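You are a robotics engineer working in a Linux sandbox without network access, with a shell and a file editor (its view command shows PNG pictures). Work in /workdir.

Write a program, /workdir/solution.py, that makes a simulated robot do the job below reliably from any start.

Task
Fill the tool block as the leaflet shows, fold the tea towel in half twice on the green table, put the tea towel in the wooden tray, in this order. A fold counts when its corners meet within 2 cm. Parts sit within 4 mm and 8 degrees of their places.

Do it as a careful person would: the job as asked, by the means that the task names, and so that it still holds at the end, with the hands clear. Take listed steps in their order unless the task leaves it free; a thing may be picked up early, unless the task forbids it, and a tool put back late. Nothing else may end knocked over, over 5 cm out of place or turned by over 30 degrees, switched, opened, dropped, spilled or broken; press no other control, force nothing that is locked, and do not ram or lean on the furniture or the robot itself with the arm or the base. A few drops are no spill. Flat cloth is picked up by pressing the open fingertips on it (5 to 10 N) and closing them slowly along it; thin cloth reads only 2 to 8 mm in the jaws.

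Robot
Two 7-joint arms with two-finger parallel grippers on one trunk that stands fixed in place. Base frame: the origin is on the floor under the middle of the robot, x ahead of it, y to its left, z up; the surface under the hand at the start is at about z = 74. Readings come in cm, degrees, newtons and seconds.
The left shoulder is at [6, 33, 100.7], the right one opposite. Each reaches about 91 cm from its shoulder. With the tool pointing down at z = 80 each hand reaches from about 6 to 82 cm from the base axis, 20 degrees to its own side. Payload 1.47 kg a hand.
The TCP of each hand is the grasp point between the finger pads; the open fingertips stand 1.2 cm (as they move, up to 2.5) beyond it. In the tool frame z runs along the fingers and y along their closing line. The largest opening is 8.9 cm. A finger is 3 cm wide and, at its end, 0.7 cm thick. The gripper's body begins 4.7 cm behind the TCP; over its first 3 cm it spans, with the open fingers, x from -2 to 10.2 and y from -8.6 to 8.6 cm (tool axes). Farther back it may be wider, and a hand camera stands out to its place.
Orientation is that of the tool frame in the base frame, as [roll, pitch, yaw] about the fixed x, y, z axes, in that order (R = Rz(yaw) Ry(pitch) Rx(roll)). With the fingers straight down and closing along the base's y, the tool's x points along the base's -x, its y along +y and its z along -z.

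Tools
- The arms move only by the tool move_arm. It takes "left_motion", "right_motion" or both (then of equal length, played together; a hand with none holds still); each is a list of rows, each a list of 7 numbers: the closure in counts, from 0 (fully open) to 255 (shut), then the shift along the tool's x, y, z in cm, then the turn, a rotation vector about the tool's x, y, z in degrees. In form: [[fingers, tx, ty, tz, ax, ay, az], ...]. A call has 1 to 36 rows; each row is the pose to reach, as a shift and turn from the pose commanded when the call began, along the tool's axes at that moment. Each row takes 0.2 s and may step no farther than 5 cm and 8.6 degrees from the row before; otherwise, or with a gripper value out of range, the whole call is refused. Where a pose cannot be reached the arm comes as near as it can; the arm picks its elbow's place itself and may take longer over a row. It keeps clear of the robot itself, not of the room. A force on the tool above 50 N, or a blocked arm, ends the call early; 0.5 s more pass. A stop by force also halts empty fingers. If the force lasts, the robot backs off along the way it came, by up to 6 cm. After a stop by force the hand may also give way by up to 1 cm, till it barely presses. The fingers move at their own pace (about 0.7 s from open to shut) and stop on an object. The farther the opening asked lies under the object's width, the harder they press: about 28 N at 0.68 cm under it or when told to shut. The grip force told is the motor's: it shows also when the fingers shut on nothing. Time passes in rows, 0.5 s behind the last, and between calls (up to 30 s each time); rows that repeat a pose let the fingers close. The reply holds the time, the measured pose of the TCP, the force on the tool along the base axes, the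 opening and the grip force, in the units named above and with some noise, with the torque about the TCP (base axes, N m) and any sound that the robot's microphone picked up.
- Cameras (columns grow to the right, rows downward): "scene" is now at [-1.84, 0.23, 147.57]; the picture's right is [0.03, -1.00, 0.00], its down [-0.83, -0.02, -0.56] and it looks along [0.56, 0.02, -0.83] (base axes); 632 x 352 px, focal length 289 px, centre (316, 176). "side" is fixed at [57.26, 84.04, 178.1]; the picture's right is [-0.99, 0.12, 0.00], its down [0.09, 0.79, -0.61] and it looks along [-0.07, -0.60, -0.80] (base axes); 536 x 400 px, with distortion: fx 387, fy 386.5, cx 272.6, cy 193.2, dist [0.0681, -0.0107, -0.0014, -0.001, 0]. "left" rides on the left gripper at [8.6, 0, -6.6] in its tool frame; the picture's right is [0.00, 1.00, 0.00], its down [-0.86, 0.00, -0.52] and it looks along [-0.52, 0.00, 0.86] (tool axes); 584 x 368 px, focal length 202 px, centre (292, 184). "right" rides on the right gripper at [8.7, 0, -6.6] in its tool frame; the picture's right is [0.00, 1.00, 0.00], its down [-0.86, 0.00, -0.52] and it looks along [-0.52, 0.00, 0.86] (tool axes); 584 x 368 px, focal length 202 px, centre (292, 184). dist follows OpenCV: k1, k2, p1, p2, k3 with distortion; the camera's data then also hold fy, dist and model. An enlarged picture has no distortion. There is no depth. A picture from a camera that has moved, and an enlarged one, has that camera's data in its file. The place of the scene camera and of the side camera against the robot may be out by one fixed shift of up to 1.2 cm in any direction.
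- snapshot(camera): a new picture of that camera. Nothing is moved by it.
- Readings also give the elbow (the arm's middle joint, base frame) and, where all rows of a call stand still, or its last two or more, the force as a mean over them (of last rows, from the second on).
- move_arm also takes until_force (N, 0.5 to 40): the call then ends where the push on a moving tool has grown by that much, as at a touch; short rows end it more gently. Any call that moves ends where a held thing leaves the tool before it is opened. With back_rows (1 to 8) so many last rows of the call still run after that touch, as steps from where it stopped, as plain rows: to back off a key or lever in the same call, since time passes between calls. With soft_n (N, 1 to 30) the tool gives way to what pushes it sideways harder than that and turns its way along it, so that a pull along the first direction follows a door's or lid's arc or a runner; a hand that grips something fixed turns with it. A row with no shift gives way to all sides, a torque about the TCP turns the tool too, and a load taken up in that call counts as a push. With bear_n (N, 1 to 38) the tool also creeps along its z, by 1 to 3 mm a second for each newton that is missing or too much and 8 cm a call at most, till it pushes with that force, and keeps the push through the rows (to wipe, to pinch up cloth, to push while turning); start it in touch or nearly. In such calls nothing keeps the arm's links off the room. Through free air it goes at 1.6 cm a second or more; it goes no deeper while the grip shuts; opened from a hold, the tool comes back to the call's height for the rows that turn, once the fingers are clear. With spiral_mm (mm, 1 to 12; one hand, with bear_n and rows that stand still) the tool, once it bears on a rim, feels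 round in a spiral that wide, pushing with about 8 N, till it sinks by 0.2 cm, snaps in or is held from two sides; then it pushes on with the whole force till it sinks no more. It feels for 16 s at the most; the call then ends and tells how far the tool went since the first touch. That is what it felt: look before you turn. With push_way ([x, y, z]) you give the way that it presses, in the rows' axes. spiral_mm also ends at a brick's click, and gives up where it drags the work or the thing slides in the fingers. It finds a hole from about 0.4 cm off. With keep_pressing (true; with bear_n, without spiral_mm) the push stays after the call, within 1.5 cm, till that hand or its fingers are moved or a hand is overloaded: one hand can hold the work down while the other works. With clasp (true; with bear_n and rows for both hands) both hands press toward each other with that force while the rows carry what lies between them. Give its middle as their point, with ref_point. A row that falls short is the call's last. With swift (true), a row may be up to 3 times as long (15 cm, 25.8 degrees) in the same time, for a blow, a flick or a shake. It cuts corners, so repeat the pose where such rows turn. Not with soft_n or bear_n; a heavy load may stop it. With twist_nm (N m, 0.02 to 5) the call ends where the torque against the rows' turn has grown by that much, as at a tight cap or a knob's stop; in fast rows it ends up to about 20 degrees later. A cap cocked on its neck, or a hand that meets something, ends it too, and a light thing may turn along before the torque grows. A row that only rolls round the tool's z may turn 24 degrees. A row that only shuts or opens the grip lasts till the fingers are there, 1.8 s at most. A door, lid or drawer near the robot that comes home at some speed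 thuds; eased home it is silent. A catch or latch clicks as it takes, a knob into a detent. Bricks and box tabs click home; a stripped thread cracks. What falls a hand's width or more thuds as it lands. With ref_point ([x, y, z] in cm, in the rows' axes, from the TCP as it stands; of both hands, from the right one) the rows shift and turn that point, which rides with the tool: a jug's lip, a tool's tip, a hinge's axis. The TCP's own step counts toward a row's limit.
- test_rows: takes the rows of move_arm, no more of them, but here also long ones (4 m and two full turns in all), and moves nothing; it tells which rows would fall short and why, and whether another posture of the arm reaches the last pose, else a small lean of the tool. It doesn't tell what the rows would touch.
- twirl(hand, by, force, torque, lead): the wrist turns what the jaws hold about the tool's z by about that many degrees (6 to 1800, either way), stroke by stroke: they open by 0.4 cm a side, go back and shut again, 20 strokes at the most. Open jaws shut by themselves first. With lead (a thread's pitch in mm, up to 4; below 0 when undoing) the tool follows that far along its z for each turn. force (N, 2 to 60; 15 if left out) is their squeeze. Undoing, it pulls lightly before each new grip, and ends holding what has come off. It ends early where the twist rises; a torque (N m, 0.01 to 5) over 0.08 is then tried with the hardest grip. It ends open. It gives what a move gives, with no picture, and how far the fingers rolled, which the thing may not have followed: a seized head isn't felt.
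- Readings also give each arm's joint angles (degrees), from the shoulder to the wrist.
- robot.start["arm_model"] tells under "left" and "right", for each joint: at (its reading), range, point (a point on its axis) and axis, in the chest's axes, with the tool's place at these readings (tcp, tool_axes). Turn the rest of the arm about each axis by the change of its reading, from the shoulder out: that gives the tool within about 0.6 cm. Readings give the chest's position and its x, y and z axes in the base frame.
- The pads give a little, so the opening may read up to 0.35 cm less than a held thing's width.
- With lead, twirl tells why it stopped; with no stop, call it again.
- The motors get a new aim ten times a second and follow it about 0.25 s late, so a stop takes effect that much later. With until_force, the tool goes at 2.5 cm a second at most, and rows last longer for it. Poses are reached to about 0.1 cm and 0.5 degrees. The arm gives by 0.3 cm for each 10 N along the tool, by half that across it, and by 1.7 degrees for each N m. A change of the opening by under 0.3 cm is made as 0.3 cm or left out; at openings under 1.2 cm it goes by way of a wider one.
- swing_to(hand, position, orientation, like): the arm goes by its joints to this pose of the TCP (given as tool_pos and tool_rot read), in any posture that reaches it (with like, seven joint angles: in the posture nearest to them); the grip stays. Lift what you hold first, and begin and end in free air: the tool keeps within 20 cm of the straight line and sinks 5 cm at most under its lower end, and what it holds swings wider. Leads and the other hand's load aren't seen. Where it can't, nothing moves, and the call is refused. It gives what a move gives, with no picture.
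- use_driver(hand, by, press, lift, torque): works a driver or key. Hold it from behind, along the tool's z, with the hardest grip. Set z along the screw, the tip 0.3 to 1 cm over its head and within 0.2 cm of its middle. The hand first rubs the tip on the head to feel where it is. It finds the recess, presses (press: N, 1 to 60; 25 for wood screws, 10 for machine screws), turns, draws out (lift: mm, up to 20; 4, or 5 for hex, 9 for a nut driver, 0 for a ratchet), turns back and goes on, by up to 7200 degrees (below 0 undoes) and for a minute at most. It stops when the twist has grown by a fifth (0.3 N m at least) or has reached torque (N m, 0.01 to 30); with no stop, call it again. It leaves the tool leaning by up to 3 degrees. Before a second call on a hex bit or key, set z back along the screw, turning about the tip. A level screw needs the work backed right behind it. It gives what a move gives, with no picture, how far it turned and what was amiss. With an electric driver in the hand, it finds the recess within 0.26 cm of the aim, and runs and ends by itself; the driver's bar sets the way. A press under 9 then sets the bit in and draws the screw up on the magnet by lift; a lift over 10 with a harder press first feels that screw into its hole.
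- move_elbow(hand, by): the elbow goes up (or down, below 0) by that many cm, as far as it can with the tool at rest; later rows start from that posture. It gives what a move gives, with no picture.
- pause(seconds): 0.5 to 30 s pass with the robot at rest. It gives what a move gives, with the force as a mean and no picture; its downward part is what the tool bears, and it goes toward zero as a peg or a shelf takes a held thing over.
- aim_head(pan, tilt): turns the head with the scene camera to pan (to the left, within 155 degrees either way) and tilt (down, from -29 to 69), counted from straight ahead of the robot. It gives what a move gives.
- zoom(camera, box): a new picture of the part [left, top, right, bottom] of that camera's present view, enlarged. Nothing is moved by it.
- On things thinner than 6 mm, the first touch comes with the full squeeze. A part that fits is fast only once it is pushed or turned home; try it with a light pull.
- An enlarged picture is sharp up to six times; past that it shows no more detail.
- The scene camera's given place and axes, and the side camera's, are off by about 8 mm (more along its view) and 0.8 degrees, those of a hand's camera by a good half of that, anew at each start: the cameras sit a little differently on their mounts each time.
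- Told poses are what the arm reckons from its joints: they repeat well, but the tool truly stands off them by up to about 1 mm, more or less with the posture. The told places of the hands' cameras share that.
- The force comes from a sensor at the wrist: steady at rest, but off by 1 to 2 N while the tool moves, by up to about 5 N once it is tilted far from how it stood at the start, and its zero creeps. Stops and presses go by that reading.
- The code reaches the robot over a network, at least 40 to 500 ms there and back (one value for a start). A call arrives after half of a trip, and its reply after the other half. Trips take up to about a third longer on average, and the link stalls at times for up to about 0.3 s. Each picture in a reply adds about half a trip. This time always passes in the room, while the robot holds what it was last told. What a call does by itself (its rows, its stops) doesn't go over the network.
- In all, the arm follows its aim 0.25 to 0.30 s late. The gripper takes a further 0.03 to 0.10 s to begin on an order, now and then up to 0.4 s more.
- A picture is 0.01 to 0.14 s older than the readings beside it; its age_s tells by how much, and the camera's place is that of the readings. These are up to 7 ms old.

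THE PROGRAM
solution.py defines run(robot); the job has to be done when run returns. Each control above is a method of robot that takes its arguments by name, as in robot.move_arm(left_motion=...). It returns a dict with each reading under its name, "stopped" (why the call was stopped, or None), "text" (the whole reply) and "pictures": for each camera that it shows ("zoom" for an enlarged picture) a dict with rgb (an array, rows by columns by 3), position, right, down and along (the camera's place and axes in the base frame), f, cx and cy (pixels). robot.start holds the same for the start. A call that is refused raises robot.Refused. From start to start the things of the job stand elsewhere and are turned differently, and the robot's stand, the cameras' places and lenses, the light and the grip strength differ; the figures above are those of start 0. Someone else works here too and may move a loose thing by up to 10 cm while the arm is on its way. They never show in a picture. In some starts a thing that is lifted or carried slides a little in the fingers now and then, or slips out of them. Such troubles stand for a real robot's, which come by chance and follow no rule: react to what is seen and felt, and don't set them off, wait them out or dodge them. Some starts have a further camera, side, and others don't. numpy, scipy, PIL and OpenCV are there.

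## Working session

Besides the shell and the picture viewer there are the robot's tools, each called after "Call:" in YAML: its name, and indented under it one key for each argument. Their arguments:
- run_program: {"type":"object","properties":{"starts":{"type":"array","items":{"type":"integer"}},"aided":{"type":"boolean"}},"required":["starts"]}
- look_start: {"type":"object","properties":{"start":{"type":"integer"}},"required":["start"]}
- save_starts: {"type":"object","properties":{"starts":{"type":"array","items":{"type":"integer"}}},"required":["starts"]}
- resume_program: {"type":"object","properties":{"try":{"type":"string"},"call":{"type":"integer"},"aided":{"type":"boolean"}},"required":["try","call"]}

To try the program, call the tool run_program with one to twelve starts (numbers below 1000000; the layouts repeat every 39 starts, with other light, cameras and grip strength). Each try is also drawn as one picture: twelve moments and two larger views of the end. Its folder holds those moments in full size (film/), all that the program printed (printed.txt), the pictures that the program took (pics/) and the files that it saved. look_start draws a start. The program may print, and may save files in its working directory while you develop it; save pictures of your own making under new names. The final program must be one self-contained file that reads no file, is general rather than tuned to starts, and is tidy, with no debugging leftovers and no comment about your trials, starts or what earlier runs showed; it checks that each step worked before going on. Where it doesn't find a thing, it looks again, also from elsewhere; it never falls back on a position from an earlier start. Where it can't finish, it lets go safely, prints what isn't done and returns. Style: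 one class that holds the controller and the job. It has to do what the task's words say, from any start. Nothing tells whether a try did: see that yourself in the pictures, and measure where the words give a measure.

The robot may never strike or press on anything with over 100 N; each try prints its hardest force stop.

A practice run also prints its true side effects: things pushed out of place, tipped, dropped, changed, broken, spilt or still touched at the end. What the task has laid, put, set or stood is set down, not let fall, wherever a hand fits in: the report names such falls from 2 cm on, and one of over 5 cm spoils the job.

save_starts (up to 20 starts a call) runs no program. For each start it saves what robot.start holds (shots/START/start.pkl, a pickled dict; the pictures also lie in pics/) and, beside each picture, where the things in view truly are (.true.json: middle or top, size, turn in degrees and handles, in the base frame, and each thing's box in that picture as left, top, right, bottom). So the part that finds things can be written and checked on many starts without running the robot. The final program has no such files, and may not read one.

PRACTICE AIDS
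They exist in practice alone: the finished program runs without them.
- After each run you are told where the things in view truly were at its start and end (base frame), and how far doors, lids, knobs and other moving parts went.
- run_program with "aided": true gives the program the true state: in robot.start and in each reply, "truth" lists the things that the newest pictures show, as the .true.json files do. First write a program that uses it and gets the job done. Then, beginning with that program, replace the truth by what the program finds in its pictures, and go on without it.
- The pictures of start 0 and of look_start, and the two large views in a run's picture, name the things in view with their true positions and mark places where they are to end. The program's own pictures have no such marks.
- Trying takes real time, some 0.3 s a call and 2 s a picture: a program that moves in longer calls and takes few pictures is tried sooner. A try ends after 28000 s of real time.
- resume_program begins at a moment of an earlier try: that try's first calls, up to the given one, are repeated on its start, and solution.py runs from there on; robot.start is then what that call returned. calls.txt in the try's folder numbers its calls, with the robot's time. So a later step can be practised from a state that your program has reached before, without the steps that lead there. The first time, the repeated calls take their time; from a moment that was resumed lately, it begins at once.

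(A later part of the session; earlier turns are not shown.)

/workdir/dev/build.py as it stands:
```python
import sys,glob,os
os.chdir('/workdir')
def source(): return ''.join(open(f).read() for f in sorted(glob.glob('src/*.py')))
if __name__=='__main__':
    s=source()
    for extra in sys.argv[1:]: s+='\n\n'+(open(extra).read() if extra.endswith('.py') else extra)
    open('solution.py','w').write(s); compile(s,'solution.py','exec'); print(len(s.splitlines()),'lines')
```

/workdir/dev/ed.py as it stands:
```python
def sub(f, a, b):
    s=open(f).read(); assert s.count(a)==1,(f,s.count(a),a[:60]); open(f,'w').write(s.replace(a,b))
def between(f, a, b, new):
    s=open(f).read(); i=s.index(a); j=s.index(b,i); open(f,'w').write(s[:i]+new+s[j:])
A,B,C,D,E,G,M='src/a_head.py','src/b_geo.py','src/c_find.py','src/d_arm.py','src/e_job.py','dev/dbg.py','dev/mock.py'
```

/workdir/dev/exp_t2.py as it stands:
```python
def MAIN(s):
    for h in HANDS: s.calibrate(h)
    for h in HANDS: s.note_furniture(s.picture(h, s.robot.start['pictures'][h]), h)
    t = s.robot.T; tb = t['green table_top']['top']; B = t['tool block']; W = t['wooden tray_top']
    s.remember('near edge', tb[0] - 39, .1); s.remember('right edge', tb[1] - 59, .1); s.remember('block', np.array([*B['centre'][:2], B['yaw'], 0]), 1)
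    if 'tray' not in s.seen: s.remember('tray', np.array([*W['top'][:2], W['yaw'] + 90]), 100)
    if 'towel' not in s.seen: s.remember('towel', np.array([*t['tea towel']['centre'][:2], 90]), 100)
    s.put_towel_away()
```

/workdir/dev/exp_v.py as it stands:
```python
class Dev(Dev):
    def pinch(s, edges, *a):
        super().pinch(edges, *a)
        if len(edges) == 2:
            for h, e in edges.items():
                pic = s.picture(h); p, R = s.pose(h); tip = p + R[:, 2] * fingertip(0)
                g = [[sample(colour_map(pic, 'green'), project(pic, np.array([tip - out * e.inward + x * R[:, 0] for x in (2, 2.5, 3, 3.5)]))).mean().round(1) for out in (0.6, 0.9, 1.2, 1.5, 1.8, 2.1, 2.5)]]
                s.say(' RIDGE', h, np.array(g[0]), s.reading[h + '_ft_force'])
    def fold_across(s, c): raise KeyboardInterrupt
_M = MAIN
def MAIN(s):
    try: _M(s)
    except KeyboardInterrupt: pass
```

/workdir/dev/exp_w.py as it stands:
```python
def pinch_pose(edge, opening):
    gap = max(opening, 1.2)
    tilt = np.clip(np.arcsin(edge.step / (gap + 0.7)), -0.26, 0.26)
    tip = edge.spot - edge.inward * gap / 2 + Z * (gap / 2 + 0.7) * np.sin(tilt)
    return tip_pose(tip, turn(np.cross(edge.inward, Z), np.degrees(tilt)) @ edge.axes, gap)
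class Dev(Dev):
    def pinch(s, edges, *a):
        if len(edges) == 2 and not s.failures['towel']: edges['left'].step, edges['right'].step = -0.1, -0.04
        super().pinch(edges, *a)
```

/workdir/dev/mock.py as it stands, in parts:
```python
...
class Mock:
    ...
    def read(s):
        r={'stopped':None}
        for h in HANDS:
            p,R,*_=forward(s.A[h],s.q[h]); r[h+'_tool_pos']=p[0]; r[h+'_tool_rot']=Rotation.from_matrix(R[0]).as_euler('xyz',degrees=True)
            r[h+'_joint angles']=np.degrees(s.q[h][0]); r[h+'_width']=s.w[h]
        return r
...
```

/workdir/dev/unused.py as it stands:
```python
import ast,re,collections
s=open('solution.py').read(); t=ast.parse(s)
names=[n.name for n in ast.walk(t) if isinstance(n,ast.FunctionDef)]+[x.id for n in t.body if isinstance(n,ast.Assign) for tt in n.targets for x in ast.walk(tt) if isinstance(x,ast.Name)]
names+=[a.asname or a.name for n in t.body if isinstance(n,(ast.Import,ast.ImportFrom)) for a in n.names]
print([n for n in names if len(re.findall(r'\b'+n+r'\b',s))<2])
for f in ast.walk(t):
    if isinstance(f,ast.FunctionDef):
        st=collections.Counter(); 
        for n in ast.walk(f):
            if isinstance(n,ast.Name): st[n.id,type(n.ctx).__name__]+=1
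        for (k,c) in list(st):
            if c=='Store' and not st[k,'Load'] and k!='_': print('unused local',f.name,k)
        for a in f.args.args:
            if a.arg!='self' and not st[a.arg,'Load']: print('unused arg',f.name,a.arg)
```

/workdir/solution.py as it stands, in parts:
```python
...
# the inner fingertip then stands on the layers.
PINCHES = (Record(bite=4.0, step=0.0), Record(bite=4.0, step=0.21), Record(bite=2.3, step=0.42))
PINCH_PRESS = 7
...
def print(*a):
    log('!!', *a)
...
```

```bash
cd /workdir; for d in runs/113_*; do echo $d; grep "RIDGE\|drawn\|folds\|pinch\|!!" $d/log.txt | head -24 | cut -c1-200; done
```

```text
runs/113_start31239
[8 p3 t9] towel folds 0 sides [28.  39.5 28.  39.5] err [ 0.2  0.5  0.2  0.7 -0.   0.1  0.1 -0.1]
[16 p4 t32]  pinch [] [0.24, 0.24]
[17 p5 t32]  RIDGE right [1. 1. 1. 1. 1. 1. 1.] [0.1, 0.7, 6.7]
[18 p6 t32]  RIDGE left [0.5 1.  1.  1.  1.  1.  1. ] [0.2, -0.1, 6.3]
[21 p8 t34]  drawn [ 2.1 -0.1  1.8 -0.1] 3.5 T [-0.9, 1.1]
[29 p9 t54] towel folds 1 sides [14.  40.8 14.3 39.5] err [ 0.2  0.5 -0.3 -0. ] miss [0.1 0.3 0.3] [-0.4 -0.2  0.4]
runs/113_start31243
[8 p3 t10] towel folds 0 sides [28.3 40.  28.3 39.5] err [ 0.4  0.5  0.5  0.3  0.4  0.1  0.3 -0.3]
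[14 p4 t29]  pinch [] [0.23, 0.23]
[15 p5 t29]  RIDGE right [1. 1. 1. 1. 1. 1. 1.] [-0.5, 0.9, 7.4]
[16 p6 t29]  RIDGE left [0.  0.  0.2 0.7 1.  1.  1. ] [0.2, 0.5, 6.7]
[19 p8 t32]  drawn [-0.2  0.   0.   0. ] 0.9 T [-1.2, 1.6]
!! Trying again: the fingers took a ridge of cloth, not the edge.
[26 p9 t48] towel folds 0 sides [27.3 39.8 27.  39.8] err [ 0.3  0.4  0.1 -0.9 -0.1  0.7  0.3 -0.3]
[32 p10 t72]  pinch [] [0.43, 0.23]
[33 p11 t72]  RIDGE right [0.8 1.  1.  1.  1.  1.  1. ] [1.2, 0.4, 6.4]
[34 p12 t72]  RIDGE left [0.7 1.  1.  1.  1.  1.  1. ] [1.0, -0.2, 6.5]
[37 p14 t75]  drawn [3.7 0.1 3.6 0.1] 5.7 T [-0.3, -0.1]
[45 p15 t96] towel folds 1 sides [14.  41.  14.3 39.5] err [ 0.3  0.6 -0.3 -0.2] miss [0.2 0.8 1. ] [-0.7 -0.5  0.7]
runs/113_start31250
[8 p3 t10] towel folds 0 sides [28.  39.5 28.  39.8] err [-0.3  0.4 -0.4  0.5 -0.3 -0.2 -0.1 -0.2]
[16 p4 t33]  pinch [] [0.25, 0.25]
[17 p5 t33]  RIDGE right [1. 1. 1. 1. 1. 1. 1.] [-0.9, 0.2, 7.8]
[18 p6 t33]  RIDGE left [1. 1. 1. 1. 1. 1. 1.] [0.1, -0.3, 7.5]
[21 p8 t35]  drawn [ 0.8 -0.2  0.6 -0.2] 2.9 T [-1.6, 1.3]
[29 p9 t57] towel folds 1 sides [14.3 40.6 14.1 38.8] err [-0.2  0.4 -3.  -1.1] miss [0.1 0.6 1.7] [-2.5 -0.9  0.6]
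runs/113_start31256
[6 p3 t8] towel folds 0 sides [28.3 39.8 28.3 39.7] err [-0.   0.4  0.2  0.1  0.3 -0.3  0.1 -0.1]
[14 p4 t33]  pinch [] [0.24, 0.29]
[15 p5 t33]  RIDGE right [1. 1. 1. 1. 1. 1. 1.] [-1.6, 0.0, 8.8]
[16 p6 t33]  RIDGE left [1. 1. 1. 1. 1. 1. 1.] [0.7, -1.4, 6.4]
[19 p8 t37]  drawn [ 3.3 -0.2  3.4 -0.2] 5.5 T [-2.2, 1.6]
[27 p9 t59] towel folds 1 sides [14.3 40.6 14.8 39.6] err [-0.1  0.2 -1.9 -0.1] miss [-0.2  0.8  0.9] [-2.2 -0.7  0. ]
```

```bash
cd /workdir; sed -i "s/= -0.1, -0.04/= 0.1, 0.2/" dev/exp_w.py; python dev/build.py dev/dbg.py dev/exp_t2.py dev/exp_v.py dev/exp_w.py
```

```text
2318 lines
```

Call:
run_program:
  starts: [27334,31239,31243,31250,31256]
  aided: true

```text
start 27334: the program ran to its end; ended at 51 s after 25 calls; force stops 0; side effects: none; picture: runs/114_start27334/film.png
truly, at the start (base frame, cm): tool block middle [65.9, 32.2, 76.0], turned 109.0 degrees; little spade middle [46.3, 25.1, 74.7], turned 178.0 degrees; little rake middle [36.3, 31.2, 74.7], turned 174.0 degrees; little tamper middle [50.6, 27.9, 74.7], turned 176.0 degrees; little brush middle [40.8, 24.5, 74.7], turned 178.0 degrees; little dibber middle [54.3, 28.2, 74.7], turned 178.0 degrees; gravel vial middle [76.1, 5.0, 77.0], turned -73.0 degrees; sand vial middle [83.4, -3.8, 77.0], turned -116.0 degrees; charcoal vial middle [70.3, 3.6, 77.0], turned 59.0 degrees; chalk vial middle [73.9, -19.2, 77.0], turned -122.0 degrees; bark vial middle [63.3, 13.9, 77.0], turned 174.0 degrees; tea towel middle [49.7, -8.4, 74.1], its own corners [[34.8, -28.9, 74.1], [63.0, -29.1, 74.1], [63.9, 11.2, 74.1], [35.7, 11.4, 74.1]], 100% lying open; green table top [71.5, -5.0, 74.0], turned 90.0 degrees; wooden tray top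 [56.6, -45.0, 74.5], turned 93.0 degrees
truly, at the end (base frame, cm): tool block middle [65.9, 32.2, 76.0], turned 109.0 degrees; little spade middle [46.3, 25.1, 74.7], turned 178.0 degrees; little rake middle [36.3, 31.2, 74.7], turned 174.0 degrees; little tamper middle [50.6, 27.9, 74.7], turned 176.0 degrees; little brush middle [40.8, 24.5, 74.7], turned 178.0 degrees; little dibber middle [54.3, 28.2, 74.7], turned 178.0 degrees; gravel vial middle [76.1, 5.0, 77.0], turned -73.0 degrees; sand vial middle [83.4, -3.8, 77.0], turned -116.0 degrees; charcoal vial middle [70.3, 3.6, 77.0], turned 59.0 degrees; chalk vial middle [73.9, -19.2, 77.0], turned -122.0 degrees; bark vial middle [63.3, 13.9, 77.0], turned 174.0 degrees; tea towel middle [43.3, -8.6, 74.3], its own corners [[35.8, -28.9, 74.1], [35.9, -28.4, 74.9], [37.4, 11.2, 74.9], [38.0, 11.4, 74.1]], 53% lying open; green table top [71.5, -5.0, 74.0], turned 90.0 degrees; wooden tray top [56.6, -45.0, 74.5], turned 93.0 degrees; folded yellow t-shirt middle [56.5, 71.8, 77.1], turned -89.0 degrees; folded yellow t-shirt middle [56.8, 72.2, 75.0], turned -91.0 degrees

start 31239: the program ran to its end; ended at 54 s after 29 calls; force stops 0; side effects: none; picture: runs/114_start31239/film.png
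truly, at the start (base frame, cm): tool block middle [59.6, 33.7, 76.0], turned 89.0 degrees; little spade middle [41.1, 30.8, 74.7], turned -174.0 degrees; little rake middle [29.5, 25.2, 74.7], turned -180.0 degrees; little tamper middle [45.3, 33.1, 74.7], turned -180.0 degrees; little brush middle [35.3, 31.6, 74.7], turned 179.0 degrees; little dibber middle [50.7, 32.6, 74.7], turned 167.0 degrees; gravel vial middle [66.4, 6.8, 77.0], turned 146.0 degrees; sand vial middle [83.0, -2.7, 77.0], turned 166.0 degrees; charcoal vial middle [67.6, -9.2, 77.0], turned -148.0 degrees; chalk vial middle [84.6, 5.7, 77.0], turned 20.0 degrees; bark vial middle [64.6, 16.8, 77.0], turned -86.0 degrees; tea towel middle [42.8, -4.6, 74.1], its own corners [[28.8, -25.6, 74.1], [56.9, -24.7, 74.1], [56.2, 15.5, 74.1], [28.1, 14.6, 74.1]], 100% lying open; green table top [66.5, 0.0, 74.0], turned 90.0 degrees; wooden tray top [58.4, -40.9, 74.5], turned 70.0 degrees; wooden tray middle [58.4, -40.9, 75.4], turned -110.0 degrees
truly, at the end (base frame, cm): tool block middle [59.6, 33.7, 76.0], turned 89.0 degrees; little spade middle [41.1, 30.8, 74.7], turned -174.0 degrees; little rake middle [29.5, 25.2, 74.7], turned -180.0 degrees; little tamper middle [45.3, 33.1, 74.7], turned -180.0 degrees; little brush middle [35.3, 31.6, 74.7], turned 179.0 degrees; little dibber middle [50.7, 32.6, 74.7], turned 167.0 degrees; gravel vial middle [66.4, 6.8, 77.0], turned 146.0 degrees; sand vial middle [83.0, -2.7, 77.0], turned 166.0 degrees; charcoal vial middle [67.6, -9.2, 77.0], turned -148.0 degrees; chalk vial middle [84.6, 5.7, 77.0], turned 20.0 degrees; bark vial middle [64.6, 16.8, 77.0], turned -86.0 degrees; tea towel middle [37.4, -5.2, 74.3], its own corners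 [[30.8, -25.9, 74.1], [31.0, -25.4, 75.2], [30.4, 14.2, 74.6], [31.0, 14.4, 74.1]], 53% lying open; green table top [66.5, 0.0, 74.0], turned 90.0 degrees; wooden tray top [58.4, -40.9, 74.5], turned 70.0 degrees; folded yellow t-shirt middle [51.5, 76.8, 77.1], turned -89.0 degrees; folded yellow t-shirt middle [51.8, 77.2, 75.0], turned -91.0 degrees

start 31243: the program ran to its end; ended at 55 s after 27 calls; force stops 0; side effects: none; picture: runs/114_start31243/film.png
truly, at the start (base frame, cm): tool block middle [54.5, 37.8, 76.0], turned 87.0 degrees; little spade middle [34.8, 27.3, 74.7], turned -178.0 degrees; little rake middle [26.6, 23.7, 74.7], turned 172.0 degrees; little tamper middle [40.1, 21.5, 74.7], turned -173.0 degrees; little brush middle [31.1, 26.4, 74.7], turned -180.0 degrees; little dibber middle [45.2, 22.4, 74.7], turned -173.0 degrees; gravel vial middle [67.9, 1.4, 77.0], turned -177.0 degrees; sand vial middle [57.4, -9.7, 77.0], turned -55.0 degrees; charcoal vial middle [62.7, -11.6, 77.0], turned -173.0 degrees; chalk vial middle [59.9, 7.2, 77.0], turned 33.0 degrees; bark vial middle [61.5, -2.4, 77.0], turned -97.0 degrees; tea towel middle [37.3, -9.1, 74.1], its own corners [[23.1, -30.0, 74.1], [51.3, -29.3, 74.1], [50.8, 10.9, 74.1], [22.7, 10.3, 74.1]], 100% lying open; green table top [61.5, -5.0, 74.0], turned 90.0 degrees; wooden tray top [39.9, -47.5, 74.5], turned 107.0 degrees
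truly, at the end (base frame, cm): tool block middle [54.5, 37.8, 76.0], turned 87.0 degrees; little spade middle [34.8, 27.3, 74.7], turned -178.0 degrees; little rake middle [26.6, 23.7, 74.7], turned 172.0 degrees; little tamper middle [40.1, 21.5, 74.7], turned -173.0 degrees; little brush middle [31.1, 26.4, 74.7], turned -180.0 degrees; little dibber middle [45.2, 22.4, 74.7], turned -173.0 degrees; gravel vial middle [67.9, 1.4, 77.0], turned -177.0 degrees; sand vial middle [57.4, -9.7, 77.0], turned -55.0 degrees; charcoal vial middle [62.7, -11.6, 77.0], turned -173.0 degrees; chalk vial middle [59.9, 7.2, 77.0], turned 33.0 degrees; bark vial middle [61.5, -2.4, 77.0], turned -97.0 degrees; tea towel middle [36.4, -9.8, 74.3], its own corners [[29.8, -30.4, 74.1], [29.9, -30.1, 75.0], [29.5, 9.7, 74.8], [30.0, 9.8, 74.1]], 52% lying open; green table top [61.5, -5.0, 74.0], turned 90.0 degrees; wooden tray top [39.9, -47.5, 74.5], turned 107.0 degrees; folded yellow t-shirt middle [46.5, 71.8, 77.1], turned -89.0 degrees; folded yellow t-shirt middle [46.8, 72.2, 75.0], turned -91.0 degrees

start 31250: the program ran to its end; ended at 60 s after 29 calls; force stops 0; side effects: none; picture: runs/114_start31250/film.png
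truly, at the start (base frame, cm): tool block middle [61.7, 39.0, 76.0], turned 101.0 degrees; little spade middle [40.5, 30.5, 74.7], turned -180.0 degrees; little rake middle [30.1, 37.1, 74.7], turned -176.0 degrees; little tamper middle [44.3, 29.8, 74.7], turned -177.0 degrees; little brush middle [35.9, 29.6, 74.7], turned -179.0 degrees; little dibber middle [51.9, 31.9, 74.7], turned -177.0 degrees; gravel vial middle [64.1, 1.5, 77.0], turned -94.0 degrees; sand vial middle [65.2, -19.1, 77.0], turned -141.0 degrees; charcoal vial middle [79.8, -10.2, 77.0], turned -64.0 degrees; chalk vial middle [69.9, -1.9, 77.0], turned -22.0 degrees; bark vial middle [67.7, 16.5, 77.0], turned -131.0 degrees; tea towel middle [44.1, -1.5, 74.1], its own corners [[29.5, -22.1, 74.1], [57.6, -22.0, 74.1], [58.1, 18.2, 74.1], [29.9, 18.2, 74.1]], 100% lying open; green table top [66.5, 0.0, 74.0], turned 90.0 degrees; wooden tray top [45.1, -39.1, 74.5], turned 111.0 degrees
truly, at the end (base frame, cm): tool block middle [61.7, 39.0, 76.0], turned 101.0 degrees; little spade middle [40.5, 30.5, 74.7], turned -180.0 degrees; little rake middle [30.1, 37.1, 74.7], turned -176.0 degrees; little tamper middle [44.3, 29.8, 74.7], turned -177.0 degrees; little brush middle [35.9, 29.6, 74.7], turned -179.0 degrees; little dibber middle [51.9, 31.9, 74.7], turned -177.0 degrees; gravel vial middle [64.1, 1.5, 77.0], turned -94.0 degrees; sand vial middle [65.2, -19.1, 77.0], turned -141.0 degrees; charcoal vial middle [79.8, -10.2, 77.0], turned -64.0 degrees; chalk vial middle [69.9, -1.9, 77.0], turned -22.0 degrees; bark vial middle [67.7, 16.5, 77.0], turned -131.0 degrees; tea towel middle [37.4, -2.0, 74.3], its own corners [[30.3, -22.5, 74.1], [30.2, -21.9, 75.1], [31.2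, 17.7, 74.7], [31.6, 17.7, 74.1]], 52% lying open; green table top [66.5, 0.0, 74.0], turned 90.0 degrees; wooden tray top [45.1, -39.1, 74.5], turned 111.0 degrees; folded yellow t-shirt middle [51.5, 76.8, 77.1], turned -89.0 degrees; folded yellow t-shirt middle [51.8, 77.2, 75.0], turned -91.0 degrees

start 31256: the program ran to its end; ended at 60 s after 27 calls; force stops 0; side effects: none; picture: runs/114_start31256/film.png
truly, at the start (base frame, cm): tool block middle [60.4, 34.0, 76.0], turned 89.0 degrees; little spade middle [41.3, 24.9, 74.7], turned 177.0 degrees; little rake middle [29.7, 31.9, 74.7], turned -178.0 degrees; little tamper middle [47.7, 32.5, 74.7], turned 180.0 degrees; little brush middle [35.5, 21.5, 74.7], turned 180.0 degrees; little dibber middle [51.9, 24.8, 74.7], turned -178.0 degrees; gravel vial middle [63.9, -0.9, 77.0], turned -85.0 degrees; sand vial middle [77.4, -3.0, 77.0], turned -58.0 degrees; charcoal vial middle [64.5, -13.1, 77.0], turned 17.0 degrees; chalk vial middle [76.5, 9.6, 77.0], turned 17.0 degrees; bark vial middle [69.5, 9.4, 77.0], turned 97.0 degrees; tea towel middle [42.7, -6.4, 74.1], its own corners [[26.8, -26.0, 74.1], [54.9, -27.7, 74.1], [57.9, 12.4, 74.1], [29.8, 14.1, 74.1]], 100% lying open; green table top [66.5, -5.0, 74.0], turned 90.0 degrees; wooden tray top [48.5, -48.0, 74.5], turned 84.0 degrees
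truly, at the end (base frame, cm): tool block middle [60.4, 34.0, 76.0], turned 89.0 degrees; little spade middle [41.3, 24.9, 74.7], turned 177.0 degrees; little rake middle [29.7, 31.9, 74.7], turned -178.0 degrees; little tamper middle [47.7, 32.5, 74.7], turned 180.0 degrees; little brush middle [35.5, 21.5, 74.7], turned 180.0 degrees; little dibber middle [51.9, 24.8, 74.7], turned -178.0 degrees; gravel vial middle [63.9, -0.9, 77.0], turned -85.0 degrees; sand vial middle [77.4, -3.0, 77.0], turned -58.0 degrees; charcoal vial middle [64.5, -13.1, 77.0], turned 17.0 degrees; chalk vial middle [76.5, 9.6, 77.0], turned 17.0 degrees; bark vial middle [69.5, 9.4, 77.0], turned 97.0 degrees; tea towel middle [38.6, -6.8, 74.3], its own corners [[29.9, -26.5, 74.2], [30.0, -26.2, 75.1], [33.6, 13.2, 74.5], [34.2, 13.3, 74.1]], 52% lying open; green table top [66.5, -5.0, 74.0], turned 90.0 degrees; wooden tray top [48.5, -48.0, 74.5], turned 84.0 degrees; folded yellow t-shirt middle [51.5, 71.8, 77.1], turned -89.0 degrees; folded yellow t-shirt middle [51.8, 72.2, 75.0], turned -91.0 degrees
```

```bash
cd /workdir; for d in runs/114_*; do echo $d; grep "RIDGE\|drawn\|folds 1\|pinch\|!!" $d/log.txt | head -24 | cut -c1-200; done
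```

```text
runs/114_start27334
[12 p4 t27]  pinch [] [0.25, 0.25]
[13 p5 t27]  RIDGE right [1. 1. 1. 1. 1. 1. 1.] [1.7, 0.4, 7.2]
[14 p6 t27]  RIDGE left [1. 1. 1. 1. 1. 1. 1.] [0.9, -0.3, 6.6]
[17 p8 t29]  drawn [0.9 0.3 1.3 0.3] 3.0 T [-0.5, 0.0]
[25 p9 t51] towel folds 1 sides [14.3 40.8 14.3 39.6] err [-0.2  0.5 -0.2 -0.3] miss [0.1 0.5 0.8] [-0.6 -0.2  0.8]
runs/114_start31239
[16 p4 t32]  pinch [] [0.27, 0.24]
[17 p5 t32]  RIDGE right [1. 1. 1. 1. 1. 1. 1.] [1.6, 0.0, 6.3]
[18 p6 t32]  RIDGE left [1. 1. 1. 1. 1. 1. 1.] [-0.4, 0.8, 7.7]
[21 p8 t34]  drawn [1.7 0.3 2.1 0.3] 3.5 T [-0.4, 0.2]
[29 p9 t54] towel folds 1 sides [14.  41.  14.3 39.5] err [ 0.2  0.6 -0.5 -0.2] miss [0.2 0.5 1.1] [-0.6 -0.2  0.5]
runs/114_start31243
[14 p4 t30]  pinch [] [0.23, 0.23]
[15 p5 t30]  RIDGE right [1. 1. 1. 1. 1. 1. 1.] [0.3, 0.5, 7.8]
[16 p6 t30]  RIDGE left [1. 1. 1. 1. 1. 1. 1.] [-0.1, -0.3, 6.5]
[19 p8 t34]  drawn [ 6.7  0.   6.3 -0.1] 8.0 T [-0.6, 1.1]
[27 p9 t55] towel folds 1 sides [14.  41.  14.3 39.8] err [ 0.2  0.4  0.  -0.1] miss [0.1 0.3 0.9] [-0.5 -0.1  0.7]
runs/114_start31250
[16 p4 t36]  pinch [] [0.28, 0.25]
[17 p5 t36]  RIDGE right [1. 1. 1. 1. 1. 1. 1.] [1.0, -0.6, 7.1]
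[18 p6 t36]  RIDGE left [0.9 1.  1.  1.  1.  1.  1. ] [1.3, -0.4, 7.0]
[21 p8 t39]  drawn [0.7 0.1 0.8 0. ] 2.9 T [-1.2, 0.2]
[29 p9 t60] towel folds 1 sides [14.  40.8 14.3 39.8] err [-0.4  0.3 -0.3 -0.1] miss [-0.1  0.6  1. ] [-0.4  0.   0.6]
runs/114_start31256
[14 p4 t33]  pinch [] [0.29, 0.24]
[15 p5 t33]  RIDGE right [1. 1. 1. 1. 1. 1. 1.] [1.1, 0.3, 8.3]
[16 p6 t33]  RIDGE left [1. 1. 1. 1. 1. 1. 1.] [0.4, 0.2, 7.5]
[19 p8 t37]  drawn [ 3.1 -0.1  3.3 -0.1] 5.5 T [-1.4, 0.9]
[27 p9 t59] towel folds 1 sides [14.1 40.8 14.3 39.5] err [ 0.1  0.5 -0.2 -0. ] miss [0.1 0.3 0.9] [-0.6 -0.1  0.4]
```

```bash
cd /workdir; python - <<'EOF'
exec(open('dev/ed.py').read())
sub(A,'Record(bite=4.0, step=0.0)','Record(bite=4.0, step=0.12)')
EOF
python dev/build.py; awk 'length>120' solution.py; python dev/unused.py; cp solution.py /tmp/solution_115.py; python -c "print([31278+k for k in (1,2,6,7,9,12,13,16,18,19,21,22)])"
```

```text
2153 lines
['__init__']
[31279, 31280, 31284, 31285, 31287, 31290, 31291, 31294, 31296, 31297, 31299, 31300]
```

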